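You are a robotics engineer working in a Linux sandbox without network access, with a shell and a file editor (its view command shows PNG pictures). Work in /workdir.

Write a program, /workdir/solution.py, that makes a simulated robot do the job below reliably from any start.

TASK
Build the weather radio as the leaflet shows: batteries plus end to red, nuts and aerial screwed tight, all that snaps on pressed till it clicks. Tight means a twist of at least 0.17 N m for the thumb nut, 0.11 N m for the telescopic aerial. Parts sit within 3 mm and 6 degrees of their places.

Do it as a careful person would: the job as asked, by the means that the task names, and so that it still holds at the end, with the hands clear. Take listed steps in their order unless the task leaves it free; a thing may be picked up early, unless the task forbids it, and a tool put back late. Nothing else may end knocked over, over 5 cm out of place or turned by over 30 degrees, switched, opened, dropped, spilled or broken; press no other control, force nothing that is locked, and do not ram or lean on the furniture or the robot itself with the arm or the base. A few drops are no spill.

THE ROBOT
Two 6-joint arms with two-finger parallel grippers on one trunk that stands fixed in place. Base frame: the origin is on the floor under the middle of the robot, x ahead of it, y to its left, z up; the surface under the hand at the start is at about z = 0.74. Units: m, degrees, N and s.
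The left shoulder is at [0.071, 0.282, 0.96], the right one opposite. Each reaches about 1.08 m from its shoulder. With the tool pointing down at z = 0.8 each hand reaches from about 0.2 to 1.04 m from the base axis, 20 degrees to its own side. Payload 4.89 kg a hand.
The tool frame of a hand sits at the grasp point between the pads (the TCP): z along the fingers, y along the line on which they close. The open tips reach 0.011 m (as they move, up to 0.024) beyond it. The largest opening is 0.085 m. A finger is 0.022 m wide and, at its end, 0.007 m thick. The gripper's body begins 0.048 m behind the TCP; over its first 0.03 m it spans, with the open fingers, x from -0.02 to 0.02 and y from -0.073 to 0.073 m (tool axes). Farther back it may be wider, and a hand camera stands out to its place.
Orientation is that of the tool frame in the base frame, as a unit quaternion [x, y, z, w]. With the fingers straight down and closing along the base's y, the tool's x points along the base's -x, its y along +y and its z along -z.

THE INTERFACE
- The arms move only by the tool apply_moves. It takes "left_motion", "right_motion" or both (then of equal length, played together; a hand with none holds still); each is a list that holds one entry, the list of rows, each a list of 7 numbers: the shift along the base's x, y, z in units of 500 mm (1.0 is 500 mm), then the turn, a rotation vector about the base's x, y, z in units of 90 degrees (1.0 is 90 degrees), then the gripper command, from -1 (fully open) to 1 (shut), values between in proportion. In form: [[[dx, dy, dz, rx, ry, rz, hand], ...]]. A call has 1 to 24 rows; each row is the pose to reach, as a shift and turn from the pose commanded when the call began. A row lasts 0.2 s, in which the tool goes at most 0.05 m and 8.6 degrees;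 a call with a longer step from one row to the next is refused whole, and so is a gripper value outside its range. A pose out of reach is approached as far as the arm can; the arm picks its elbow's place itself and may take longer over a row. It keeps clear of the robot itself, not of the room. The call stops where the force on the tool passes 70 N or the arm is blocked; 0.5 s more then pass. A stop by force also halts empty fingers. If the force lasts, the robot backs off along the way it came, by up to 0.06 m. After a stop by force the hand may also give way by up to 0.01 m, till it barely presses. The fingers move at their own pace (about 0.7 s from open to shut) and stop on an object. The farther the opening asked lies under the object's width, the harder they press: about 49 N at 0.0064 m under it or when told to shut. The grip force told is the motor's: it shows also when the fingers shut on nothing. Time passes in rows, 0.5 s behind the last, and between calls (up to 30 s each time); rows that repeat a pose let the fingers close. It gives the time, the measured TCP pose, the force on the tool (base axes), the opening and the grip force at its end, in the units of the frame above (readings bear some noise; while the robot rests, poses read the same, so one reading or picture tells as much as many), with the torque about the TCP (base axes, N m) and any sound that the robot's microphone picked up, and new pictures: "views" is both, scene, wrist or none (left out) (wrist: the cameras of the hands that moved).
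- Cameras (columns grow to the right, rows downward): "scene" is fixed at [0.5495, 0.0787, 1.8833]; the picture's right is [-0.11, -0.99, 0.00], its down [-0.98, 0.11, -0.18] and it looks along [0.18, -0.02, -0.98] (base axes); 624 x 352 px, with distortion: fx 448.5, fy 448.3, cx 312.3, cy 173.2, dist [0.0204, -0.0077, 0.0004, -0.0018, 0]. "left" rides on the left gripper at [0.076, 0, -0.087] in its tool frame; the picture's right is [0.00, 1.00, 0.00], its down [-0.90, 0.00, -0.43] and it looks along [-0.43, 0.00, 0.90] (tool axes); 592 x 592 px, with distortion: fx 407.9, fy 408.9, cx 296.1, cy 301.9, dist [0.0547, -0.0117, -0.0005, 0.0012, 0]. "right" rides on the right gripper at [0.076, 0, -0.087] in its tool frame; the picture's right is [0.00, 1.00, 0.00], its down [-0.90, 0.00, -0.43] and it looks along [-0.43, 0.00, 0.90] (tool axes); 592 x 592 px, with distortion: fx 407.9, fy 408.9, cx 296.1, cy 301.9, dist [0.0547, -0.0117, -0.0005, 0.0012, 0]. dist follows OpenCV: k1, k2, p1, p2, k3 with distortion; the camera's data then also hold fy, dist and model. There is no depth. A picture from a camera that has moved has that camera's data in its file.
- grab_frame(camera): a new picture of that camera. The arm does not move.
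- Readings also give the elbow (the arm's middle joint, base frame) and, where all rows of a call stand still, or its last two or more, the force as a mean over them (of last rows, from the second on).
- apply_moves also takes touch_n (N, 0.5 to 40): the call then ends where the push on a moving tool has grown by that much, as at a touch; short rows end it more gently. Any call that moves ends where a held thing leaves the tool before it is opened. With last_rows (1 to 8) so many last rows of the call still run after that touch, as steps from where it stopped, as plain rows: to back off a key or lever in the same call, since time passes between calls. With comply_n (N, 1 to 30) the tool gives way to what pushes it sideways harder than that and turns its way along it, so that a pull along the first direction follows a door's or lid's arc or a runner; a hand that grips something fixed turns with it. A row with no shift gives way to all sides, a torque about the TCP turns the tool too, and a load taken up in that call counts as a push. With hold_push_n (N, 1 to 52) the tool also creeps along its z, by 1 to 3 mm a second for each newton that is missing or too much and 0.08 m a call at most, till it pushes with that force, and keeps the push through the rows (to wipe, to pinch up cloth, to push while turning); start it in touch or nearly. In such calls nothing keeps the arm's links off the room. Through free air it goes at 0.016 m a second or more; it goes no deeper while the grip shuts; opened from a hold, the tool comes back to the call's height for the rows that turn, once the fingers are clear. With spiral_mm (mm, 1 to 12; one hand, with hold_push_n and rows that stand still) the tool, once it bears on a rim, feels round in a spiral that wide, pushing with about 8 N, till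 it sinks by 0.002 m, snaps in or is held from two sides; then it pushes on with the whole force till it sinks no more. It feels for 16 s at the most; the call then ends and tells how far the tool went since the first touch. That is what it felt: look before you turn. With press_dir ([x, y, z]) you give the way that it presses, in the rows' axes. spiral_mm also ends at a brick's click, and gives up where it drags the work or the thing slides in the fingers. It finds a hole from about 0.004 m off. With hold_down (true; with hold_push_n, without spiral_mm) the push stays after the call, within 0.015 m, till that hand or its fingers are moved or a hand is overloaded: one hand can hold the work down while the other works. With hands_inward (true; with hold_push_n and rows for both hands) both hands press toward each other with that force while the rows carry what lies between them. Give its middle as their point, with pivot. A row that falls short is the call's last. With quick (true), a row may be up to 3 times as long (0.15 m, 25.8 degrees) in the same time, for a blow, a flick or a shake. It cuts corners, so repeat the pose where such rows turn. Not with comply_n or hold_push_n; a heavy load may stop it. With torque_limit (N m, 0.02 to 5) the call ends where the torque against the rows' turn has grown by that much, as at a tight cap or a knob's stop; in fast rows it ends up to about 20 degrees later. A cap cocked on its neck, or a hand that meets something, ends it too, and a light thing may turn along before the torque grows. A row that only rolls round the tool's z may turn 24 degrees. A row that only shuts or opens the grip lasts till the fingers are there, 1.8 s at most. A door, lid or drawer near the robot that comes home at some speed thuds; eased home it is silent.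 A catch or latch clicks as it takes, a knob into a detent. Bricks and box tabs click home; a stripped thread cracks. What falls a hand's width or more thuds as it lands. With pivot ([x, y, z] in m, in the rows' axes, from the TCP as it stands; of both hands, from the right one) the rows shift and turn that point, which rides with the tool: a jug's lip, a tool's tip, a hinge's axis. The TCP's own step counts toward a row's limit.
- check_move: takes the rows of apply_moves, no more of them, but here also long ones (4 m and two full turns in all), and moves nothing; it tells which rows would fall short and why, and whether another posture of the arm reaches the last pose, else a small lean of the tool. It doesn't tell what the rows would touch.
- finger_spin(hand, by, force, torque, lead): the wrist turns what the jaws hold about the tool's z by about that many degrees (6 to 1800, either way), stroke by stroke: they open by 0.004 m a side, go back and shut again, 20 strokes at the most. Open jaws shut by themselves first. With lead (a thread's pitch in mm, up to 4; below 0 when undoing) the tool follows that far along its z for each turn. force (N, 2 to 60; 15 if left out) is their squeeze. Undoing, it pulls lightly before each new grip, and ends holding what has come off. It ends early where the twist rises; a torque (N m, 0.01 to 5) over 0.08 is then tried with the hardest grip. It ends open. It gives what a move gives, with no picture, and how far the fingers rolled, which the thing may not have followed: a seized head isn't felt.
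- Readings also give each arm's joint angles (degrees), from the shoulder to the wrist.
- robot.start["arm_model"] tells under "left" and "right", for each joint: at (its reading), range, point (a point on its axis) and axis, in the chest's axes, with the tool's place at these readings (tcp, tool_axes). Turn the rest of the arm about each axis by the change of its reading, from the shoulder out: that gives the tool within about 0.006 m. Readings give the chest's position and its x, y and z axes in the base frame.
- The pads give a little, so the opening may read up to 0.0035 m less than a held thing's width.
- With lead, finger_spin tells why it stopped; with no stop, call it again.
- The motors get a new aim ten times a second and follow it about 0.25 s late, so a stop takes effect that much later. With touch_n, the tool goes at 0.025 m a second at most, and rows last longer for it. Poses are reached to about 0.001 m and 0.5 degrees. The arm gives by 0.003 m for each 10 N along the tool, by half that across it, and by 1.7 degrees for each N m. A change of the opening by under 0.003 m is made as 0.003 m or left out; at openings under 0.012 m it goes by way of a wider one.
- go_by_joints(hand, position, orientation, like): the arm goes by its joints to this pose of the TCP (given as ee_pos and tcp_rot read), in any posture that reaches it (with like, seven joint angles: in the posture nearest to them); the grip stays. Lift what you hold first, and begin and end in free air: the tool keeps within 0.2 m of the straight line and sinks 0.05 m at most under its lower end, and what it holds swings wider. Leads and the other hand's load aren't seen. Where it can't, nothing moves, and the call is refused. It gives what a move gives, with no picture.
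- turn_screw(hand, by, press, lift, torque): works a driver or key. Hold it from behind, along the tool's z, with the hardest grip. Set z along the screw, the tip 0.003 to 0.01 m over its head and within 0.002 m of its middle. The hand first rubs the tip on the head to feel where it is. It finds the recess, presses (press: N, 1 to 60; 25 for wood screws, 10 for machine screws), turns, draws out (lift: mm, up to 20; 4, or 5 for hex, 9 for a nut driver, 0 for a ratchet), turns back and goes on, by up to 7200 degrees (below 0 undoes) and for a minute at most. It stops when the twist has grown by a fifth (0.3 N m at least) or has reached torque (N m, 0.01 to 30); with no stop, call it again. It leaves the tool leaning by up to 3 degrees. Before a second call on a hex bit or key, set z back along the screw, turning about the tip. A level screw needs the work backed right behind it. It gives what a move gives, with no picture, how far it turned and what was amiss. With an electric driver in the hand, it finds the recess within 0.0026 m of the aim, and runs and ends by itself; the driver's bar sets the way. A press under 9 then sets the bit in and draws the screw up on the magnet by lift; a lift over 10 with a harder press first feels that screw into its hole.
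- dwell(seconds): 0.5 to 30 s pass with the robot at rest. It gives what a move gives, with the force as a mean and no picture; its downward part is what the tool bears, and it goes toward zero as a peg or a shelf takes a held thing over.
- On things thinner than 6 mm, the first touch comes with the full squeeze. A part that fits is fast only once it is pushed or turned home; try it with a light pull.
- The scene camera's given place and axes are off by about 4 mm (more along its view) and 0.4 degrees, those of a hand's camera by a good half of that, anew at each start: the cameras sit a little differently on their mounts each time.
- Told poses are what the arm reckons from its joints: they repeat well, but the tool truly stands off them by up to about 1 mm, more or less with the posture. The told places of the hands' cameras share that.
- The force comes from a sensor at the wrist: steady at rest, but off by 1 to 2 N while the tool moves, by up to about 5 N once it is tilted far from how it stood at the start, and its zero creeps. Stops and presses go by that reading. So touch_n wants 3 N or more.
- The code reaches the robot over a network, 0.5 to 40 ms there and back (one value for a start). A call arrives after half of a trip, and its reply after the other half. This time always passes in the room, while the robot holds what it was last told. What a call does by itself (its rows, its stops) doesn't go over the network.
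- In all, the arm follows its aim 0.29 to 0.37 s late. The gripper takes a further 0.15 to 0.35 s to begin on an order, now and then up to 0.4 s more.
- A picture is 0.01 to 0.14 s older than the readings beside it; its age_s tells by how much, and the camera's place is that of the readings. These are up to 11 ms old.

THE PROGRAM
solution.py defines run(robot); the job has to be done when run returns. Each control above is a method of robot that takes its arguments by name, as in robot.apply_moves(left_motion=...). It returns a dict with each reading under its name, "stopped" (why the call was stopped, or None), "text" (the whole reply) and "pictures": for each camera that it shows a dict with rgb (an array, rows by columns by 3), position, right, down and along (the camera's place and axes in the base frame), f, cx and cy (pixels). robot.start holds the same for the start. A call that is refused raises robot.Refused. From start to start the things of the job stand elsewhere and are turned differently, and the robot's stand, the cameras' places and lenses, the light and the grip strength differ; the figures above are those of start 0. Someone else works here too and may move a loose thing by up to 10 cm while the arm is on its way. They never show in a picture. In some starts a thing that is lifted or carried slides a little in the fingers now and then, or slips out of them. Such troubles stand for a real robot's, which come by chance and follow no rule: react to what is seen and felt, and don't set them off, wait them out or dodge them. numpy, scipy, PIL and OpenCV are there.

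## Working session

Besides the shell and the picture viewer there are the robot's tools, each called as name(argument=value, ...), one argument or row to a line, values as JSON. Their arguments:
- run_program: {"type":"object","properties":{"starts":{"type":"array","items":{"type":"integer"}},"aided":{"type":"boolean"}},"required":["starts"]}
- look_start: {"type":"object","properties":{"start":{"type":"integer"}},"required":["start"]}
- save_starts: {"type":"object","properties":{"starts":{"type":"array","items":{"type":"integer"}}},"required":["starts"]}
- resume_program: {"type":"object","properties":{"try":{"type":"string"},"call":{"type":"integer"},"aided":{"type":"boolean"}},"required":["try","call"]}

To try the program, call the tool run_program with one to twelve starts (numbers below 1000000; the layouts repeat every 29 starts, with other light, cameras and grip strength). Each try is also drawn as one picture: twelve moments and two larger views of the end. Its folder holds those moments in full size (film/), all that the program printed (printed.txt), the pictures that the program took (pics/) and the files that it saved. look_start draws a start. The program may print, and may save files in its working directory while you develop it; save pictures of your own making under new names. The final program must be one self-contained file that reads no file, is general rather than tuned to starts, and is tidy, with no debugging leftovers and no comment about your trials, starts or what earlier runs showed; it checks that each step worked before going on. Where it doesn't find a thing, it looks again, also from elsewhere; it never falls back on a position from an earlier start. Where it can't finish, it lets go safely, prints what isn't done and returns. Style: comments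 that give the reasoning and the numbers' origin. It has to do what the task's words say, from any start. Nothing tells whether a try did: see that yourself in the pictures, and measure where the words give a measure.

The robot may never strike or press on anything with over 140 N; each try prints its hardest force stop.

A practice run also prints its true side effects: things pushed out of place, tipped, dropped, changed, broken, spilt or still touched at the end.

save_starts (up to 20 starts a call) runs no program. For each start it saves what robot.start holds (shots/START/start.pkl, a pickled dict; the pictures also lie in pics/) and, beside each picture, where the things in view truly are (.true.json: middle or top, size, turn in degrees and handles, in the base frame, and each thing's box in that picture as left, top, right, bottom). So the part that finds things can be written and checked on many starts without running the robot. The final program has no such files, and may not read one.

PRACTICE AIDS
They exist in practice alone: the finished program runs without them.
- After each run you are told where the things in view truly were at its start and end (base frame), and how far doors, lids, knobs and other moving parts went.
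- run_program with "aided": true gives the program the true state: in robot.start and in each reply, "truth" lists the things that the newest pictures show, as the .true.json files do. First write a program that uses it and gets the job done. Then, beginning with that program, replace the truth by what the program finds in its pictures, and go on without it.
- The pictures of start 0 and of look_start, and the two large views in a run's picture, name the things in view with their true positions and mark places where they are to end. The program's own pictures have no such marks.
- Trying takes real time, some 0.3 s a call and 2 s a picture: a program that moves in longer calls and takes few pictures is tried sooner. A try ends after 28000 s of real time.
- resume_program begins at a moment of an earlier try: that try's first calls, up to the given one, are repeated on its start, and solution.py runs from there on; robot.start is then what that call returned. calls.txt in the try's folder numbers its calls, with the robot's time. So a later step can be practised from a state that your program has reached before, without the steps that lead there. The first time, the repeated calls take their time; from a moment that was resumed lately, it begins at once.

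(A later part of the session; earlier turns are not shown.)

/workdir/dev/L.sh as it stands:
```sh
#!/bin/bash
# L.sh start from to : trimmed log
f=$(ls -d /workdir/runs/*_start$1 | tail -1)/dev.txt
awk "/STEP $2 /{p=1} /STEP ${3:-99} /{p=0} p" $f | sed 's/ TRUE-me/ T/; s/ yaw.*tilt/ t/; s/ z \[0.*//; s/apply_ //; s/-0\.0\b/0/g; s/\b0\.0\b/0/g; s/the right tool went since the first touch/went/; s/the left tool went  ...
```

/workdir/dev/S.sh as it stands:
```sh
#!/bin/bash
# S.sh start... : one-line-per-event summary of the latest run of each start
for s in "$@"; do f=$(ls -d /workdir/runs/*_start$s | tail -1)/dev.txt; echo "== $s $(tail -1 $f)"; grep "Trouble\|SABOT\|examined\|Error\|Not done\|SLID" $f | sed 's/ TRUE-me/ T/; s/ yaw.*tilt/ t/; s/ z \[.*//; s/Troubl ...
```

```bash
cd /workdir; ls; ls src dev; dev/S.sh 99 104 109; dev/L.sh 99 0
```

```text
dev
pics
runs
shots
solution.py
src
start0
dev:
G0.pkl
L.sh
M0.pkl
M1.pkl
R.py
S.sh
ba.py
ba2.py
base.py
ch.pkl
crop.py
data.py
e1.py
e10.py
e2.py
e3.py
e4.py
e5.py
e6.py
e7.py
e8.py
e9.py
ed.py
edit1.py
edit2.py
edit3.py
geo.py
lib.py
m.png
m1.png
mk.py
mont.py
mos.py
ortho.py
p1.py
p2.py
p3.py
p4.py
p5.py
p6.py
q1.py
q2.py
q3.py
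q4.py
q5.py
q6.py
q7.py
q8.py
q9.py
s1.py
s2.py
s3.py
s4.py
s5.py
s6.py
s7.py
s8.py
shapes0.py
side.py
sol_keep.py
src_bak1
stats.py
t1.py
t2.py
t3.py
t4.py
t5.py
t6.py
tail.py
truth.pkl
v.py
x.py
z1.py
z2.py
z3.py
z4.py
z5.py
z6.py
z7.py

src:
a_head.py
b_shape.py
c_view.py
d_parts.py
e_arm.py
f_kinds.py
g_find.py
h_bench.py
i_plan.py
j_eyes.py
k_job.py
== 99 [83] END cpu 24
[38] Trouble: no hand can bring the dynamo to its place.
[42] Trouble: no hand can bring the dynamo to its place.
[46] Trouble: no hand can bring the dynamo to its place.
[50] Trouble: no hand can bring the dynamo to its place.
[54] Trouble: no hand can bring the dynamo to its place.
[58] Trouble: no hand can bring the dynamo to its place.
[62] Trouble: no hand can bring the dynamo to its place.
[66] Trouble: no hand can bring the dynamo to its place.
[70] Trouble: no hand can bring the dynamo to its place.
[74] Trouble: no hand can bring the dynamo to its place.
[78] Trouble: no hand can bring the dynamo to its place.
[82] Trouble: no hand can bring the dynamo to its place.
[83] Not done: ['dynamo']
== 104 [65] END cpu 46
[39] ! tuning knob is not in the fingers as planned.
[43] ! tuning knob is not where it was.
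[45] ! tuning knob is not where it was.
[47] ! tuning knob is not where it was.
[49] ! tuning knob is not where it was.
[51] ! tuning knob is not where it was.
[54] ! tuning knob is not where it was.
[56] ! tuning knob is not where it was.
[58] ! tuning knob is not where it was.
[60] ! tuning knob is not where it was.
[62] ! tuning knob is not where it was.
[64] ! tuning knob is not where it was.
[65] Not done: ['dynamo']
== 109 [74] END cpu 45
[51] ! tuner board is not where it was.
[53] ! tuner board is not where it was.
[55] ! tuner board is not where it was.
[57] ! tuner board is not where it was.
[59] ! tuner board is not where it was.
[61] ! tuner board is not where it was.
[63] ! tuner board is not where it was.
[65] ! tuner board is not where it was.
[67] ! tuner board is not where it was.
[69] ! tuner board lies otherwise than planned.
[71] ! tuner board lies otherwise than planned.
[73] ! tuner board lies otherwise than planned.
[74] Not done: ['dynamo']
[33] STEP 0 dynamo cpu 18 t 74
[38] refit dynamo 2 0.74 [0.4 0.7 0][0 0 0.5] T [0 0 0] t 0
[38] Trouble: no hand can bring the dynamo to its place.
[38] RECOVER
[38] STEP 0 dynamo cpu 19 t 104
[42] refit dynamo 2 0.73 [0.2 0.1 0][0 0 0.1] T [0 0 0] t 0
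[42] Trouble: no hand can bring the dynamo to its place.
[42] RECOVER
[42] STEP 0 dynamo cpu 19 t 116
[46] refit dynamo 2 0.73 [0 0 0][0 0 0] T [0 0 0] t 0
[46] Trouble: no hand can bring the dynamo to its place.
[46] RECOVER
[46] STEP 0 dynamo cpu 20 t 128
[50] refit dynamo 2 0.73 [-0.2 -0.1 0][0 0 0] T [0 0 0] t 0
[50] Trouble: no hand can bring the dynamo to its place.
[50] RECOVER
[50] STEP 0 dynamo cpu 20 t 139
[54] refit dynamo 2 0.74 [0 -0.1 0][0 0 -0.1] T [0 0 0] t 0
[54] Trouble: no hand can bring the dynamo to its place.
[54] RECOVER
[54] STEP 0 dynamo cpu 20 t 150
[58] refit dynamo 2 0.72 [0.1 0.2 0][0 0 0.2] T [0 0 0] t 0
[58] Trouble: no hand can bring the dynamo to its place.
[58] RECOVER
[58] STEP 0 dynamo cpu 21 t 162
[62] refit dynamo 2 0.73 [0 -0.1 0][0 0 -0.1] T [0 0 0] t 0
[62] Trouble: no hand can bring the dynamo to its place.
[62] RECOVER
[62] STEP 0 dynamo cpu 21 t 174
[66] refit dynamo 2 0.74 [0.1 -0.1 0][0 0 0] T [0 0 0] t 0
[66] Trouble: no hand can bring the dynamo to its place.
[66] RECOVER
[66] STEP 0 dynamo cpu 22 t 185
[70] refit dynamo 2 0.74 [0 0.2 0][0 0 0] T [0 0 0] t 0
[70] Trouble: no hand can bring the dynamo to its place.
[70] RECOVER
[70] STEP 0 dynamo cpu 22 t 197
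[74] refit dynamo 2 0.74 [-0.1 -0.2 0][0 0 0.1] T [0 0 0] t 0
[74] Trouble: no hand can bring the dynamo to its place.
[74] RECOVER
[74] STEP 0 dynamo cpu 23 t 209
[78] refit dynamo 2 0.76 [0.1 0 0][0 0 -0.1] T [0 0 0] t 0
[78] Trouble: no hand can bring the dynamo to its place.
[78] RECOVER
[78] STEP 0 dynamo cpu 23 t 220
[82] refit dynamo 2 0.76 [-0.1 0.1 0][0 0 0] T [0 0 0] t 0
[82] Trouble: no hand can bring the dynamo to its place.
[82] RECOVER
[83] Not done: ['dynamo']
[83] END cpu 24
```

```bash
cd /workdir; wc -l src/*.py; cat src/a_head.py src/b_shape.py src/c_view.py
```

```text
    72 src/a_head.py
   130 src/b_shape.py
   237 src/c_view.py
    61 src/d_parts.py
   189 src/e_arm.py
   144 src/f_kinds.py
   124 src/g_find.py
   130 src/h_bench.py
   164 src/i_plan.py
   242 src/j_eyes.py
   331 src/k_job.py
  1824 total
"""Builds the weather radio of the leaflet with two arms and their hand cameras."""
import collections
import functools
import itertools
import re

import cv2
import numpy as np
from scipy import ndimage
from scipy.sparse import csgraph
from scipy.spatial.transform import Rotation

MM = 0.001
TABLE = 0.74                                  # height of the work top, from the robot's description
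X, Y, Z = np.eye(3)


# ---------------------------------------------------------------------------------------------
# Poses: 4 x 4 matrices, metres
# ---------------------------------------------------------------------------------------------

def pose(at=(0, 0, 0), turn=None):
    T = np.eye(4)
    T[:3, 3] = at
    if turn is not None:
        T[:3, :3] = turn
    return T


def spin(axis, degrees):
    """A turn about an axis through the origin."""
    return pose(turn=Rotation.from_rotvec(np.radians(degrees) * np.asarray(axis, float)).as_matrix())


def inverse(T):
    return pose(-T[:3, :3].T @ T[:3, 3], T[:3, :3].T)


def carry(T, points):
    return np.asarray(points) @ T[:3, :3].T + T[:3, 3]


def unit(v):
    return v / np.maximum(np.linalg.norm(v, axis=-1, keepdims=True), 1e-12)


def twisted(T, twist, about):
    """T shifted by twist[:3] and turned by the rotation vector twist[3:] about a point."""
    return pose(about + twist[:3], Rotation.from_rotvec(twist[3:]).as_matrix()) @ pose(-about) @ T


def turn_between(A, B):
    """The rotation vector, in base axes and degrees, that takes pose A to pose B."""
    return Rotation.from_matrix(B[:3, :3] @ A[:3, :3].T).as_rotvec(degrees=True)


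def angle(a, b):
    return np.degrees(np.arccos(np.clip(unit(a) @ unit(b), -1, 1)))


def raised(T, height):
    return pose(height * Z) @ T


def backed(T, distance):
    """A tool pose drawn back along its fingers."""
    return T @ pose(-distance * Z)


def mm(*at):
    return pose(np.multiply(at, MM))


# ---------------------------------------------------------------------------------------------
# Shapes: unions of boxes and upright cylinders, given in mm
# ---------------------------------------------------------------------------------------------

# A tone is the log of brightness, of red over green and of yellow over blue, each relative to the work
# top beside it; that takes out the light and the camera's cast. Listed: the usual tone and its spread.
TONE = np.float32([[1 / 3, 1 / 3, 1 / 3], [1, -1, 0], [0.5, 0.5, -1]])
COLOURS = {
    'top': (-0.03, 0.01, 0.01, 0.25, 0.06, 0.08), 'hole': (-0.7, 0, 0, 0.5, 0.3, 0.3),
    'black': (-1.05, -0.04, -0.12, 0.35, 0.12, 0.2), 'grey': (0.04, -0.05, -0.14, 0.15, 0.04, 0.06),
    'steel': (-0.12, -0.04, -0.11, 0.5, 0.07, 0.1), 'white': (0.25, -0.03, -0.1, 0.2, 0.05, 0.08),
    'cream': (0.18, -0.03, -0.06, 0.12, 0.04, 0.05), 'wood': (-0.12, 0.2, 0.42, 0.25, 0.07, 0.12),
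    'orange': (-0.55, 0.68, 0.75, 0.45, 0.17, 0.27), 'red': (-0.9, 1.2, 0.7, 0.45, 0.28, 0.25),
    'yellow': (-0.35, 0.18, 1.05, 0.35, 0.12, 0.35), 'brass': (-0.5, 0.18, 0.95, 0.55, 0.12, 0.35),
    'copper': (-0.75, 0.55, 0.98, 0.5, 0.17, 0.35), 'green': (-0.9, -0.48, -0.05, 0.35, 0.22, 0.12),
    'teal': (-0.42, -0.62, -0.47, 0.35, 0.17, 0.14), 'blue': (-0.55, -0.34, -0.6, 0.35, 0.15, 0.2),
    'purple': (-0.45, 0.15, -0.48, 0.5, 0.15, 0.22), 'glass': (0.25, -0.04, -0.08, 0.14, 0.04, 0.06),
}
TINT = {name: i for i, name in enumerate(COLOURS)}
TONES, SPREADS = np.hsplit(np.float32(list(COLOURS.values())), 2)
PALETTE = np.exp(TONES @ np.linalg.inv(TONE).T)


def box(x, y, z0, z1, length, width, colour):
    return x, y, (z0 + z1) / 2, length / 2, width / 2, (z1 - z0) / 2, -1, TINT[colour]


def disc(x, y, z0, z1, radius, colour, bore=0):
    return x, y, (z0 + z1) / 2, radius, radius, (z1 - z0) / 2, bore, TINT[colour]


class Shape:
    def __init__(self, *solids, spacing=1.5):
        self.solids = table = np.array(solids, float)
        self.centre, self.half = table[:, :3] * MM, table[:, 3:6] * MM
        self.round, self.bore = table[:, 6] >= 0, np.maximum(table[:, 6], 0) * MM
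        self.tint = table[:, 7].astype(int)
        self.low, self.high = (self.centre - self.half).min(0), (self.centre + self.half).max(0)
        self.middle, self.radius = (self.low + self.high) / 2, np.linalg.norm(self.high - self.low) / 2
        ring = np.array([(np.cos(a), np.sin(a), end) for a in np.arange(12) * np.pi / 6 for end in (-1, 1)])
        self.corners = self.centre[:, None] + self.half[:, None] * np.where(
            self.round[:, None, None], ring, np.sign(ring + 1e-9))
        self.spacing = spacing * MM
        self._sample_edges()

    def joined(self, other, shift):
        """This shape and another one, shifted against it, as one."""
        return Shape(*self.solids, *(other.solids + np.r_[shift / MM, np.zeros(5)]), spacing=self.spacing / MM)

    def _steps(self, half):
        n = int(2 * half / self.spacing)
        return (np.arange(n) + 0.5) / max(n, 1) * 2 - 1

    def _sample_edges(self):
        """Edge samples as rows (solid, offset in half sizes, direction), and those on cylinder flanks."""
        rims, flanks = [], []
        for i, half in enumerate(self.half):
            if self.round[i]:
                for size in {1.0, self.bore[i] / half[0]} - {0.0}:
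                    a = np.pi * self._steps(np.pi * half[0] * size)
                    rims += [(i, size * c, size * s, end, -s, c, 0)
                             for c, s in zip(np.cos(a), np.sin(a)) for end in (-1, 1)]
                flanks += [(i, side, t) for side in (-1, 1) for t in self._steps(half[2])]
            else:
                for k, a, b in itertools.product(range(3), (-1, 1), (-1, 1)):
                    rims += [(i, *np.roll((t, a, b), k), *np.eye(3)[k]) for t in self._steps(half[k])]
        self.rims, self.flanks = np.array(rims).reshape(-1, 7), np.array(flanks).reshape(-1, 3)

    def edges(self, eye):
        """Points, directions and solids of all that can show as an edge from the eye (own frame)."""
        i, j = self.rims[:, 0].astype(int), self.flanks[:, 0].astype(int)
        towards = (eye - self.centre[j]) * (1, 1, 0)
        near = np.minimum(self.half[j, :1] / np.maximum(np.linalg.norm(towards, axis=1, keepdims=True), 1e-9), 1)
        towards = unit(towards)
        grazing = near * towards + np.sqrt(1 - near ** 2) * np.cross(Z, towards) * self.flanks[:, 1:2]
        grazing[:, 2] = self.flanks[:, 2]
        solid = np.r_[i, j]
        return (self.centre[solid] + self.half[solid] * np.r_[self.rims[:, 1:4], grazing],
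                np.r_[self.rims[:, 4:], np.tile(Z, (len(j), 1))], solid)

    def cast(self, eye, rays):
        """For unit rays from the eye (own frame): distance to the first solid (inf if none), and which."""
        depth, first = np.full(len(rays), np.inf), np.zeros(len(rays), int)
        to_middle = self.middle - eye
        close = np.flatnonzero(to_middle @ to_middle - (rays @ to_middle) ** 2 < self.radius ** 2)
        if not len(close):
            return depth, first
        d = rays[close].astype(np.float32)
        d[d == 0] = 1e-9
        o, half = (eye - self.centre).astype(np.float32), self.half.astype(np.float32)
        enter, leave = np.float32(0), np.float32(np.inf)
        for k in range(3):
            mid, span = -o[:, k] / d[:, k:k + 1], half[:, k] / np.abs(d[:, k:k + 1])
            enter, leave = np.maximum(enter, mid - span), np.minimum(leave, mid + span)
        c = self.round
        flat = (d[:, :2] ** 2).sum(1, keepdims=True)
        mid = -(d[:, :2] @ o[c, :2].T) / flat
        miss = (d[:, :1] * o[c, 1] - d[:, 1:2] * o[c, 0]) ** 2 / flat
        outer, inner = (np.sqrt(np.maximum(r ** 2 - miss, 0) / flat) for r in (half[c, 0], self.bore[c]))
        t = np.maximum(enter[:, c], mid - outer)
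        enter[:, c] = np.where(np.abs(t - mid) < inner, mid + inner, t)
        leave[:, c] = np.minimum(leave[:, c], mid + outer)
        enter[enter >= leave] = np.inf
        depth[close], first[close] = enter.min(1), enter.argmin(1)
        return depth, first

    def block(self):
        """Points that fill the box around the shape, at most 2 cm apart."""
        sides = [np.linspace(low, high, int((high - low) / 0.02) + 2) for low, high in zip(self.low, self.high)]
        return np.array(list(itertools.product(*sides)))

    def wire(self):
        """Up to 300 points along its edges."""
        rims = self.rims[::len(self.rims) // 300 + 1]
        return self.centre[rims[:, 0].astype(int)] + self.half[rims[:, 0].astype(int)] * rims[:, 1:4]

    def distance(self, points):
        """Distance of points (own frame) from the shape; negative inside."""
        q = np.abs(points[:, None] - self.centre)
        across = np.hypot(q[:, self.round, 0], q[:, self.round, 1])
        q -= self.half
        ring = self.bore[self.round] > 0
        q[:, self.round, 0] = np.maximum(across - self.half[self.round, 0],
                                         np.where(ring, self.bore[self.round] - across, -1))
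        q[:, self.round, 1] = -1
        return (np.linalg.norm(np.maximum(q, 0), axis=2) + np.minimum(q.max(2), 0)).min(1)


# ---------------------------------------------------------------------------------------------
# Pictures, and fitting shapes to their edges
# ---------------------------------------------------------------------------------------------

# Edges are sought in brightness and two colour differences. Brightness counts less, as shadows change it.
CONTRAST = np.array([[0.2, 0.2, 0.2], [1.0, -1.0, 0.0], [0.4, 0.4, -0.8]])


def tones(rgb):
    return cv2.transform(cv2.log(rgb + 8), TONE)          # the 8 keeps the grain of dark pixels in bounds


class View:
    """An undistorted picture of a hand camera, with the camera's pose and its own fingers masked."""

    def __init__(self, picture, arm, bench):
        self.arm, self.bench = arm, bench
        self.K = np.array([[picture['f'], 0, picture['cx']], [0, picture['fy'], picture['cy']], [0, 0, 1]])
        rows, columns = picture['rgb'].shape[:2]
        u, v = cv2.initUndistortRectifyMap(self.K, np.asarray(picture['dist'], float), None, self.K,
                                           (columns, rows), cv2.CV_32F)
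        rgb = cv2.remap(np.float32(picture['rgb']), u, v, cv2.INTER_LINEAR, borderMode=cv2.BORDER_REPLICATE)
        self.rgb = cv2.GaussianBlur(rgb, (0, 0), 0.7)
        axes = Rotation.from_matrix(np.c_[picture['right'], picture['down'], picture['along']])
        self.told = pose(picture['position'], axes.as_matrix())
        self.T = self.told @ arm.mount_error
        self.hidden = (u < 0) | (v < 0) | (u > columns - 1) | (v > rows - 1)
        fingers = np.uint8(self.painted([(finger_shape(arm.opening), arm.T)]) != TINT['top'])
        self.hidden |= cv2.dilate(fingers, np.ones((7, 7), np.uint8)) > 0

    def painted(self, bodies):
        """A rough picture of the bodies on the top, as colour numbers; higher solids cover lower ones."""
        picture = np.full(self.rgb.shape[:2], TINT['top'], np.uint8)
        solids = [solid for shape, T in bodies for solid in zip(carry(T, shape.corners), shape.tint)]
        for corners, tint in sorted(solids, key=lambda solid: solid[0][:, 2].max()):
            outline = np.int32(np.round(np.clip(self.project(corners), -9999, 9999)))
            cv2.fillConvexPoly(picture, cv2.convexHull(outline), int(tint))
        return picture

    def patches(self):
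        """The smooth patches as (mask of every second pixel, colour), the widest first. Shadows are soft and
        change the tone by some 0.005 a pixel, while the faintest rim of a thing makes 0.03."""
        soft = tones(cv2.GaussianBlur(self.rgb, (0, 0), 1))
        slope = sum((cv2.Sobel(soft, cv2.CV_32F, *way) ** 2).sum(2) for way in ((0, 1), (1, 0))) ** 0.5 / 8
        smooth = cv2.morphologyEx(np.uint8((slope < 0.015) & ~self.hidden), cv2.MORPH_OPEN, np.ones((5, 5), np.uint8))
        _, labels, stats, _ = cv2.connectedComponentsWithStats(smooth, connectivity=4)
        area = stats[1:, cv2.CC_STAT_AREA]
        masks = [labels[::2, ::2] == 1 + i for i in np.argsort(-area)[:max(1, (area > 0.025 * labels.size).sum())]]
        return [(mask, np.median(self.rgb[::2, ::2][mask], 0)) for mask in masks if mask.any()]

    def plain(self):
        """Every second pixel that looks like the bare top: wide smooth patches of its hue, lit or shaded."""
        plain = np.zeros_like(self.hidden[::2, ::2])
        for rank, (mask, colour) in enumerate(self.patches):
            bright, red, yellow = TONE @ np.log((colour + 8) / (self.arm.top_colour + 8))
            plain |= mask & (-0.6 < bright < (0.08 if rank else 0.25) and abs(red) < 0.08 and abs(yellow) < 0.14)
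        return plain

    def on_top(self):
        """Every second pixel that looks at the top rather than past its edges."""
        pixels = 2 * np.indices(self.plain.shape)[::-1].reshape(2, -1).T
        x, y, _ = self.on_level(pixels, TABLE).T
        return ((x > self.bench.low[0] + 0.005) & (y < self.bench.high[1] - 0.005)).reshape(self.plain.shape)

    @property
    def bare(self):
        return self.plain & self.on_top

    def tone(self):
        """The tone of every second pixel; the bare top close by tells the light best."""
        tone = tones(self.rgb)[::2, ::2] - tones(self.arm.top_colour[None, None])
        bare = np.float32(self.bare[..., None])
        light = cv2.blur(cv2.blur(np.dstack([tone * bare, bare]), (35, 35)), (35, 35))
        return tone - light[..., :3] / (light[..., 3:] + 0.01)

    def likeness(self, tint):
        """How well every second pixel goes with a colour (or a picture of them), from 0 to 1."""
        off = (self.tone - TONES[tint]) / SPREADS[tint]
        return 1 / (1 + (np.einsum('ijk,ijk->ij', off, off) / 4) ** 2)

    def explained(self, bodies):
        """How far the bodies and the bare top account for every second pixel, from 0 to 1."""
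        tint = self.painted(bodies)[::2, ::2]
        bare = cv2.dilate(np.uint8(self.bare), np.ones((5, 5), np.uint8)) > 0
        known = tint != TINT['top']
        return np.where(known | self.on_top, self.likeness(tint) * np.where(bare | known, 1, np.float32(0.15)), 0.8)

    def flattened(self, image, grid, z):
        """An image of every second pixel as it falls on a grid at a height; 0 where the view is hidden."""
        plane = self.K @ self.T[:3, :3].T @ np.c_[grid.cell * X, grid.cell * Y, np.r_[grid.origin, z] - self.eye]
        return cv2.warpPerspective(np.float32(image * ~self.hidden[::2, ::2]), plane * [[1], [1], [2]], grid.size,
                                   flags=cv2.INTER_LINEAR | cv2.WARP_INVERSE_MAP)

    @property
    def eye(self):
        return self.T[:3, 3]

    def project(self, points):
        p = (np.asarray(points) - self.eye) @ self.T[:3, :3] @ self.K.T
        return p[..., :2] / np.maximum(p[..., 2:], 1e-3)

    def rays(self, pixels):
        return unit(np.c_[pixels, np.ones(len(pixels))] @ np.linalg.inv(self.K).T @ self.T[:3, :3].T)

    def on_level(self, pixels, z):
        rays = self.rays(np.reshape(pixels, (-1, 2)))
        return self.eye + rays * (z - self.eye[2]) / np.minimum(rays[:, 2:], -1e-3)

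    def shows(self, pixels):
        rows, columns = self.hidden.shape
        u, v = np.moveaxis(np.round(np.clip(pixels, -1, 9999)).astype(int), -1, 0)
        inside = (u > 3) & (v > 3) & (u < columns - 4) & (v < rows - 4)
        return inside & ~self.hidden[v * inside, u * inside]

    def sample(self, pixels):
        grid = np.float32(pixels).reshape(len(pixels), -1, 2)
        rgb = cv2.remap(self.rgb, grid, None, cv2.INTER_LINEAR, borderMode=cv2.BORDER_REPLICATE)
        return rgb.reshape(*pixels.shape[:-1], 3) / self.arm.top_colour


def cast(bodies, eye, rays):
    """What rays meet first among bodies, (shape, pose) each: distance, body (-1: none) and colour."""
    depth, body = np.full(len(rays), np.inf), np.full(len(rays), -1)
    tint = np.full(len(rays), TINT['top'])
    for i, (shape, T) in enumerate(bodies):
        d, solid = shape.cast(carry(inverse(T), eye), rays @ T[:3, :3])
        nearer = d < depth
        depth[nearer], body[nearer], tint[nearer] = d[nearer], i, shape.tint[solid[nearer]]
    return depth, body, tint


class Outline:
    """The edges of a shape that a view should show: those with another colour on either side."""

    def __init__(self, view, shape, T, others=(), most=500):
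        self.view = view
        points, along, solid = shape.edges(carry(inverse(T), view.eye))
        bodies = [(shape, T), *others]
        index = np.flatnonzero(view.shows(view.project(carry(T, points))))
        index = index[::len(index) // (8 * most) + 1]
        offset = carry(T, points[index]) - view.eye
        index = index[cast(bodies, view.eye, unit(offset))[0] > np.linalg.norm(offset, axis=1) - 0.4 * MM]
        pixel = view.project(carry(T, points[index]))
        normal = unit(view.project(carry(T, points[index] + 1e-4 * along[index])) - pixel)[:, ::-1] * (1, -1)
        ahead, behind = (cast(bodies, view.eye, view.rays(pixel + side * normal))[2] for side in (1.2, -1.2))
        own = shape.tint[solid[index]]
        keep = np.flatnonzero((ahead != behind) & ((ahead == own) | (behind == own)))
        keep = keep[np.linspace(0, len(keep) - 1, min(len(keep), most)).astype(int)]
        self.index, self.points, self.normal = index[keep], points[index[keep]], normal[keep]
        self.step = (PALETTE[ahead[keep]] - PALETTE[behind[keep]]) @ CONTRAST.T

    def match(self, T, reach):
        """Seeks each edge up to reach pixels aside: offsets in pixels and weights (0: not found)."""
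        if not len(self.points):
            return np.zeros(0), np.zeros(0)
        s = np.arange(-reach - 2.0, reach + 3)
        line = self.view.project(carry(T, self.points))[:, None] + s[:, None] * self.normal[:, None]
        colour = self.view.sample(line) @ CONTRAST.T
        change = colour[:, 2:] - colour[:, :-2]
        rise = (change * unit(self.step)[:, None]).sum(2)
        # A change of another hue than expected is some other edge, and a nearer edge is the likelier one.
        likeness = np.maximum(rise, 0) / (np.linalg.norm(change, axis=2) + 1e-6)
        peak = (rise[:, 1:-1] >= rise[:, :-2]) & (rise[:, 1:-1] >= rise[:, 2:])
        merit = (rise * likeness ** 2)[:, 1:-1] * peak * (1 - 0.5 * (s[2:-2] / reach) ** 2)
        n, k = np.arange(len(line)), merit.argmax(1)
        a, b, c = rise[n, k], rise[n, k + 1], rise[n, k + 2]
        offset = s[k + 2] + np.clip(0.5 * (a - c) / np.minimum(a - 2 * b + c, -1e-6), -0.5, 0.5)
        # A blurred edge makes about a third of its step within the 2 pixels compared.
        strength = merit[n, k] / (0.25 * np.linalg.norm(self.step, axis=1))
        weight = np.clip(strength, 0, 1) * np.clip(merit[n, k] / 0.05, 0, 1)
        return offset, weight * (strength > 0.25) * self.view.shows(line[:, [0, -1]]).all(1)

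    def slopes(self, T, about):
        """How far each edge moves along its normal, in pixels, per twist of the shape about a point."""
        view, points = self.view, carry(T, self.points)
        depth = (points - view.eye) @ view.T[:3, 2]
        n = self.normal * np.diag(view.K)[:2]
        across = -(self.normal * (view.project(points) - view.K[:2, 2])).sum(1)
        g = np.c_[n, across] / depth[:, None] @ view.T[:3, :3].T
        return np.c_[g, np.cross(points - about, g)]


def robust(offset, weight, reach):
    """Cauchy weights whose scale shrinks with the search."""
    return weight / (1 + (offset / max(0.7, reach / 3)) ** 2)


def fit(views, shape, T, leeway, others=(), reaches=(12, 8, 5, 3, 3), most=500, axes=np.eye(3)):
    """Moves a shape till its edges lie on those of the views. leeway: how far it is expected to be off,
    as a shift (m) and a turn (rad) along the axes. Returns the pose and the share of edges found, which is
    NaN if there are hardly any in view."""
    axes = np.kron(np.eye(2), axes)
    stiffness = axes / np.square(leeway) @ axes.T
    moved, share = np.zeros(6), 0.0
    for reach in reaches:
        outlines = [Outline(view, shape, T, others, most) for view in views]
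        if sum(len(o.points) for o in outlines) < 12:
            return T, np.nan
        for _ in range(2):
            about = carry(T, shape.middle)
            offset, weight = map(np.concatenate, zip(*(o.match(T, reach) for o in outlines)))
            J = np.vstack([o.slopes(T, about) for o in outlines])
            w = robust(offset, weight, reach) / 10          # neighbouring samples err alike, some ten in a row
            twist = np.linalg.solve(J.T @ (J * w[:, None]) + stiffness, J.T @ (w * offset) - stiffness @ moved)
            T, moved = twisted(T, twist, about), moved + twist
            share = np.mean((weight > 0) * np.exp(-0.5 * ((offset - J @ twist) / 1.5) ** 2))
    return T, share


def calibrate(views, arms, shape, T):
    """Finds how the hand cameras truly sit, from views of one shape that stands on the top. Returns its pose.
    The mounts are told to within some 3 mm and 0.3 degrees, which keeps the solution in bounds."""
    stiffness = 1 / np.square([0.02, 0.02, 1e-5, 1e-5, 1e-5, 0.1] + ([0.003] * 3 + [0.005] * 3) * len(arms))
    moved = np.zeros(len(stiffness))
    for reach in (10, 7, 5, 3, 3):
        normal, pull = np.diag(stiffness), -stiffness * moved
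        for view in views:
            outline = Outline(view, shape, T, most=800)
            offset, weight = outline.match(T, reach)
            J, first = np.zeros((len(offset), len(moved))), 6 + 6 * arms.index(view.arm)
            J[:, :6] = outline.slopes(T, T[:3, 3])
            J[:, first:first + 6] = -outline.slopes(T, view.eye) @ np.kron(np.eye(2), view.T[:3, :3])
            w = robust(offset, weight, reach) / 10
            normal, pull = normal + J.T @ (J * w[:, None]), pull + J.T @ (w * offset)
        step = np.linalg.solve(normal, pull)
        moved += step
        T = twisted(T, step[:6], T[:3, 3])
        for arm, twist in zip(arms, step[6:].reshape(-1, 6)):
            arm.mount_error = arm.mount_error @ twisted(np.eye(4), twist, np.zeros(3))
        for view in views:
            view.T = view.told @ view.arm.mount_error
    return T
```

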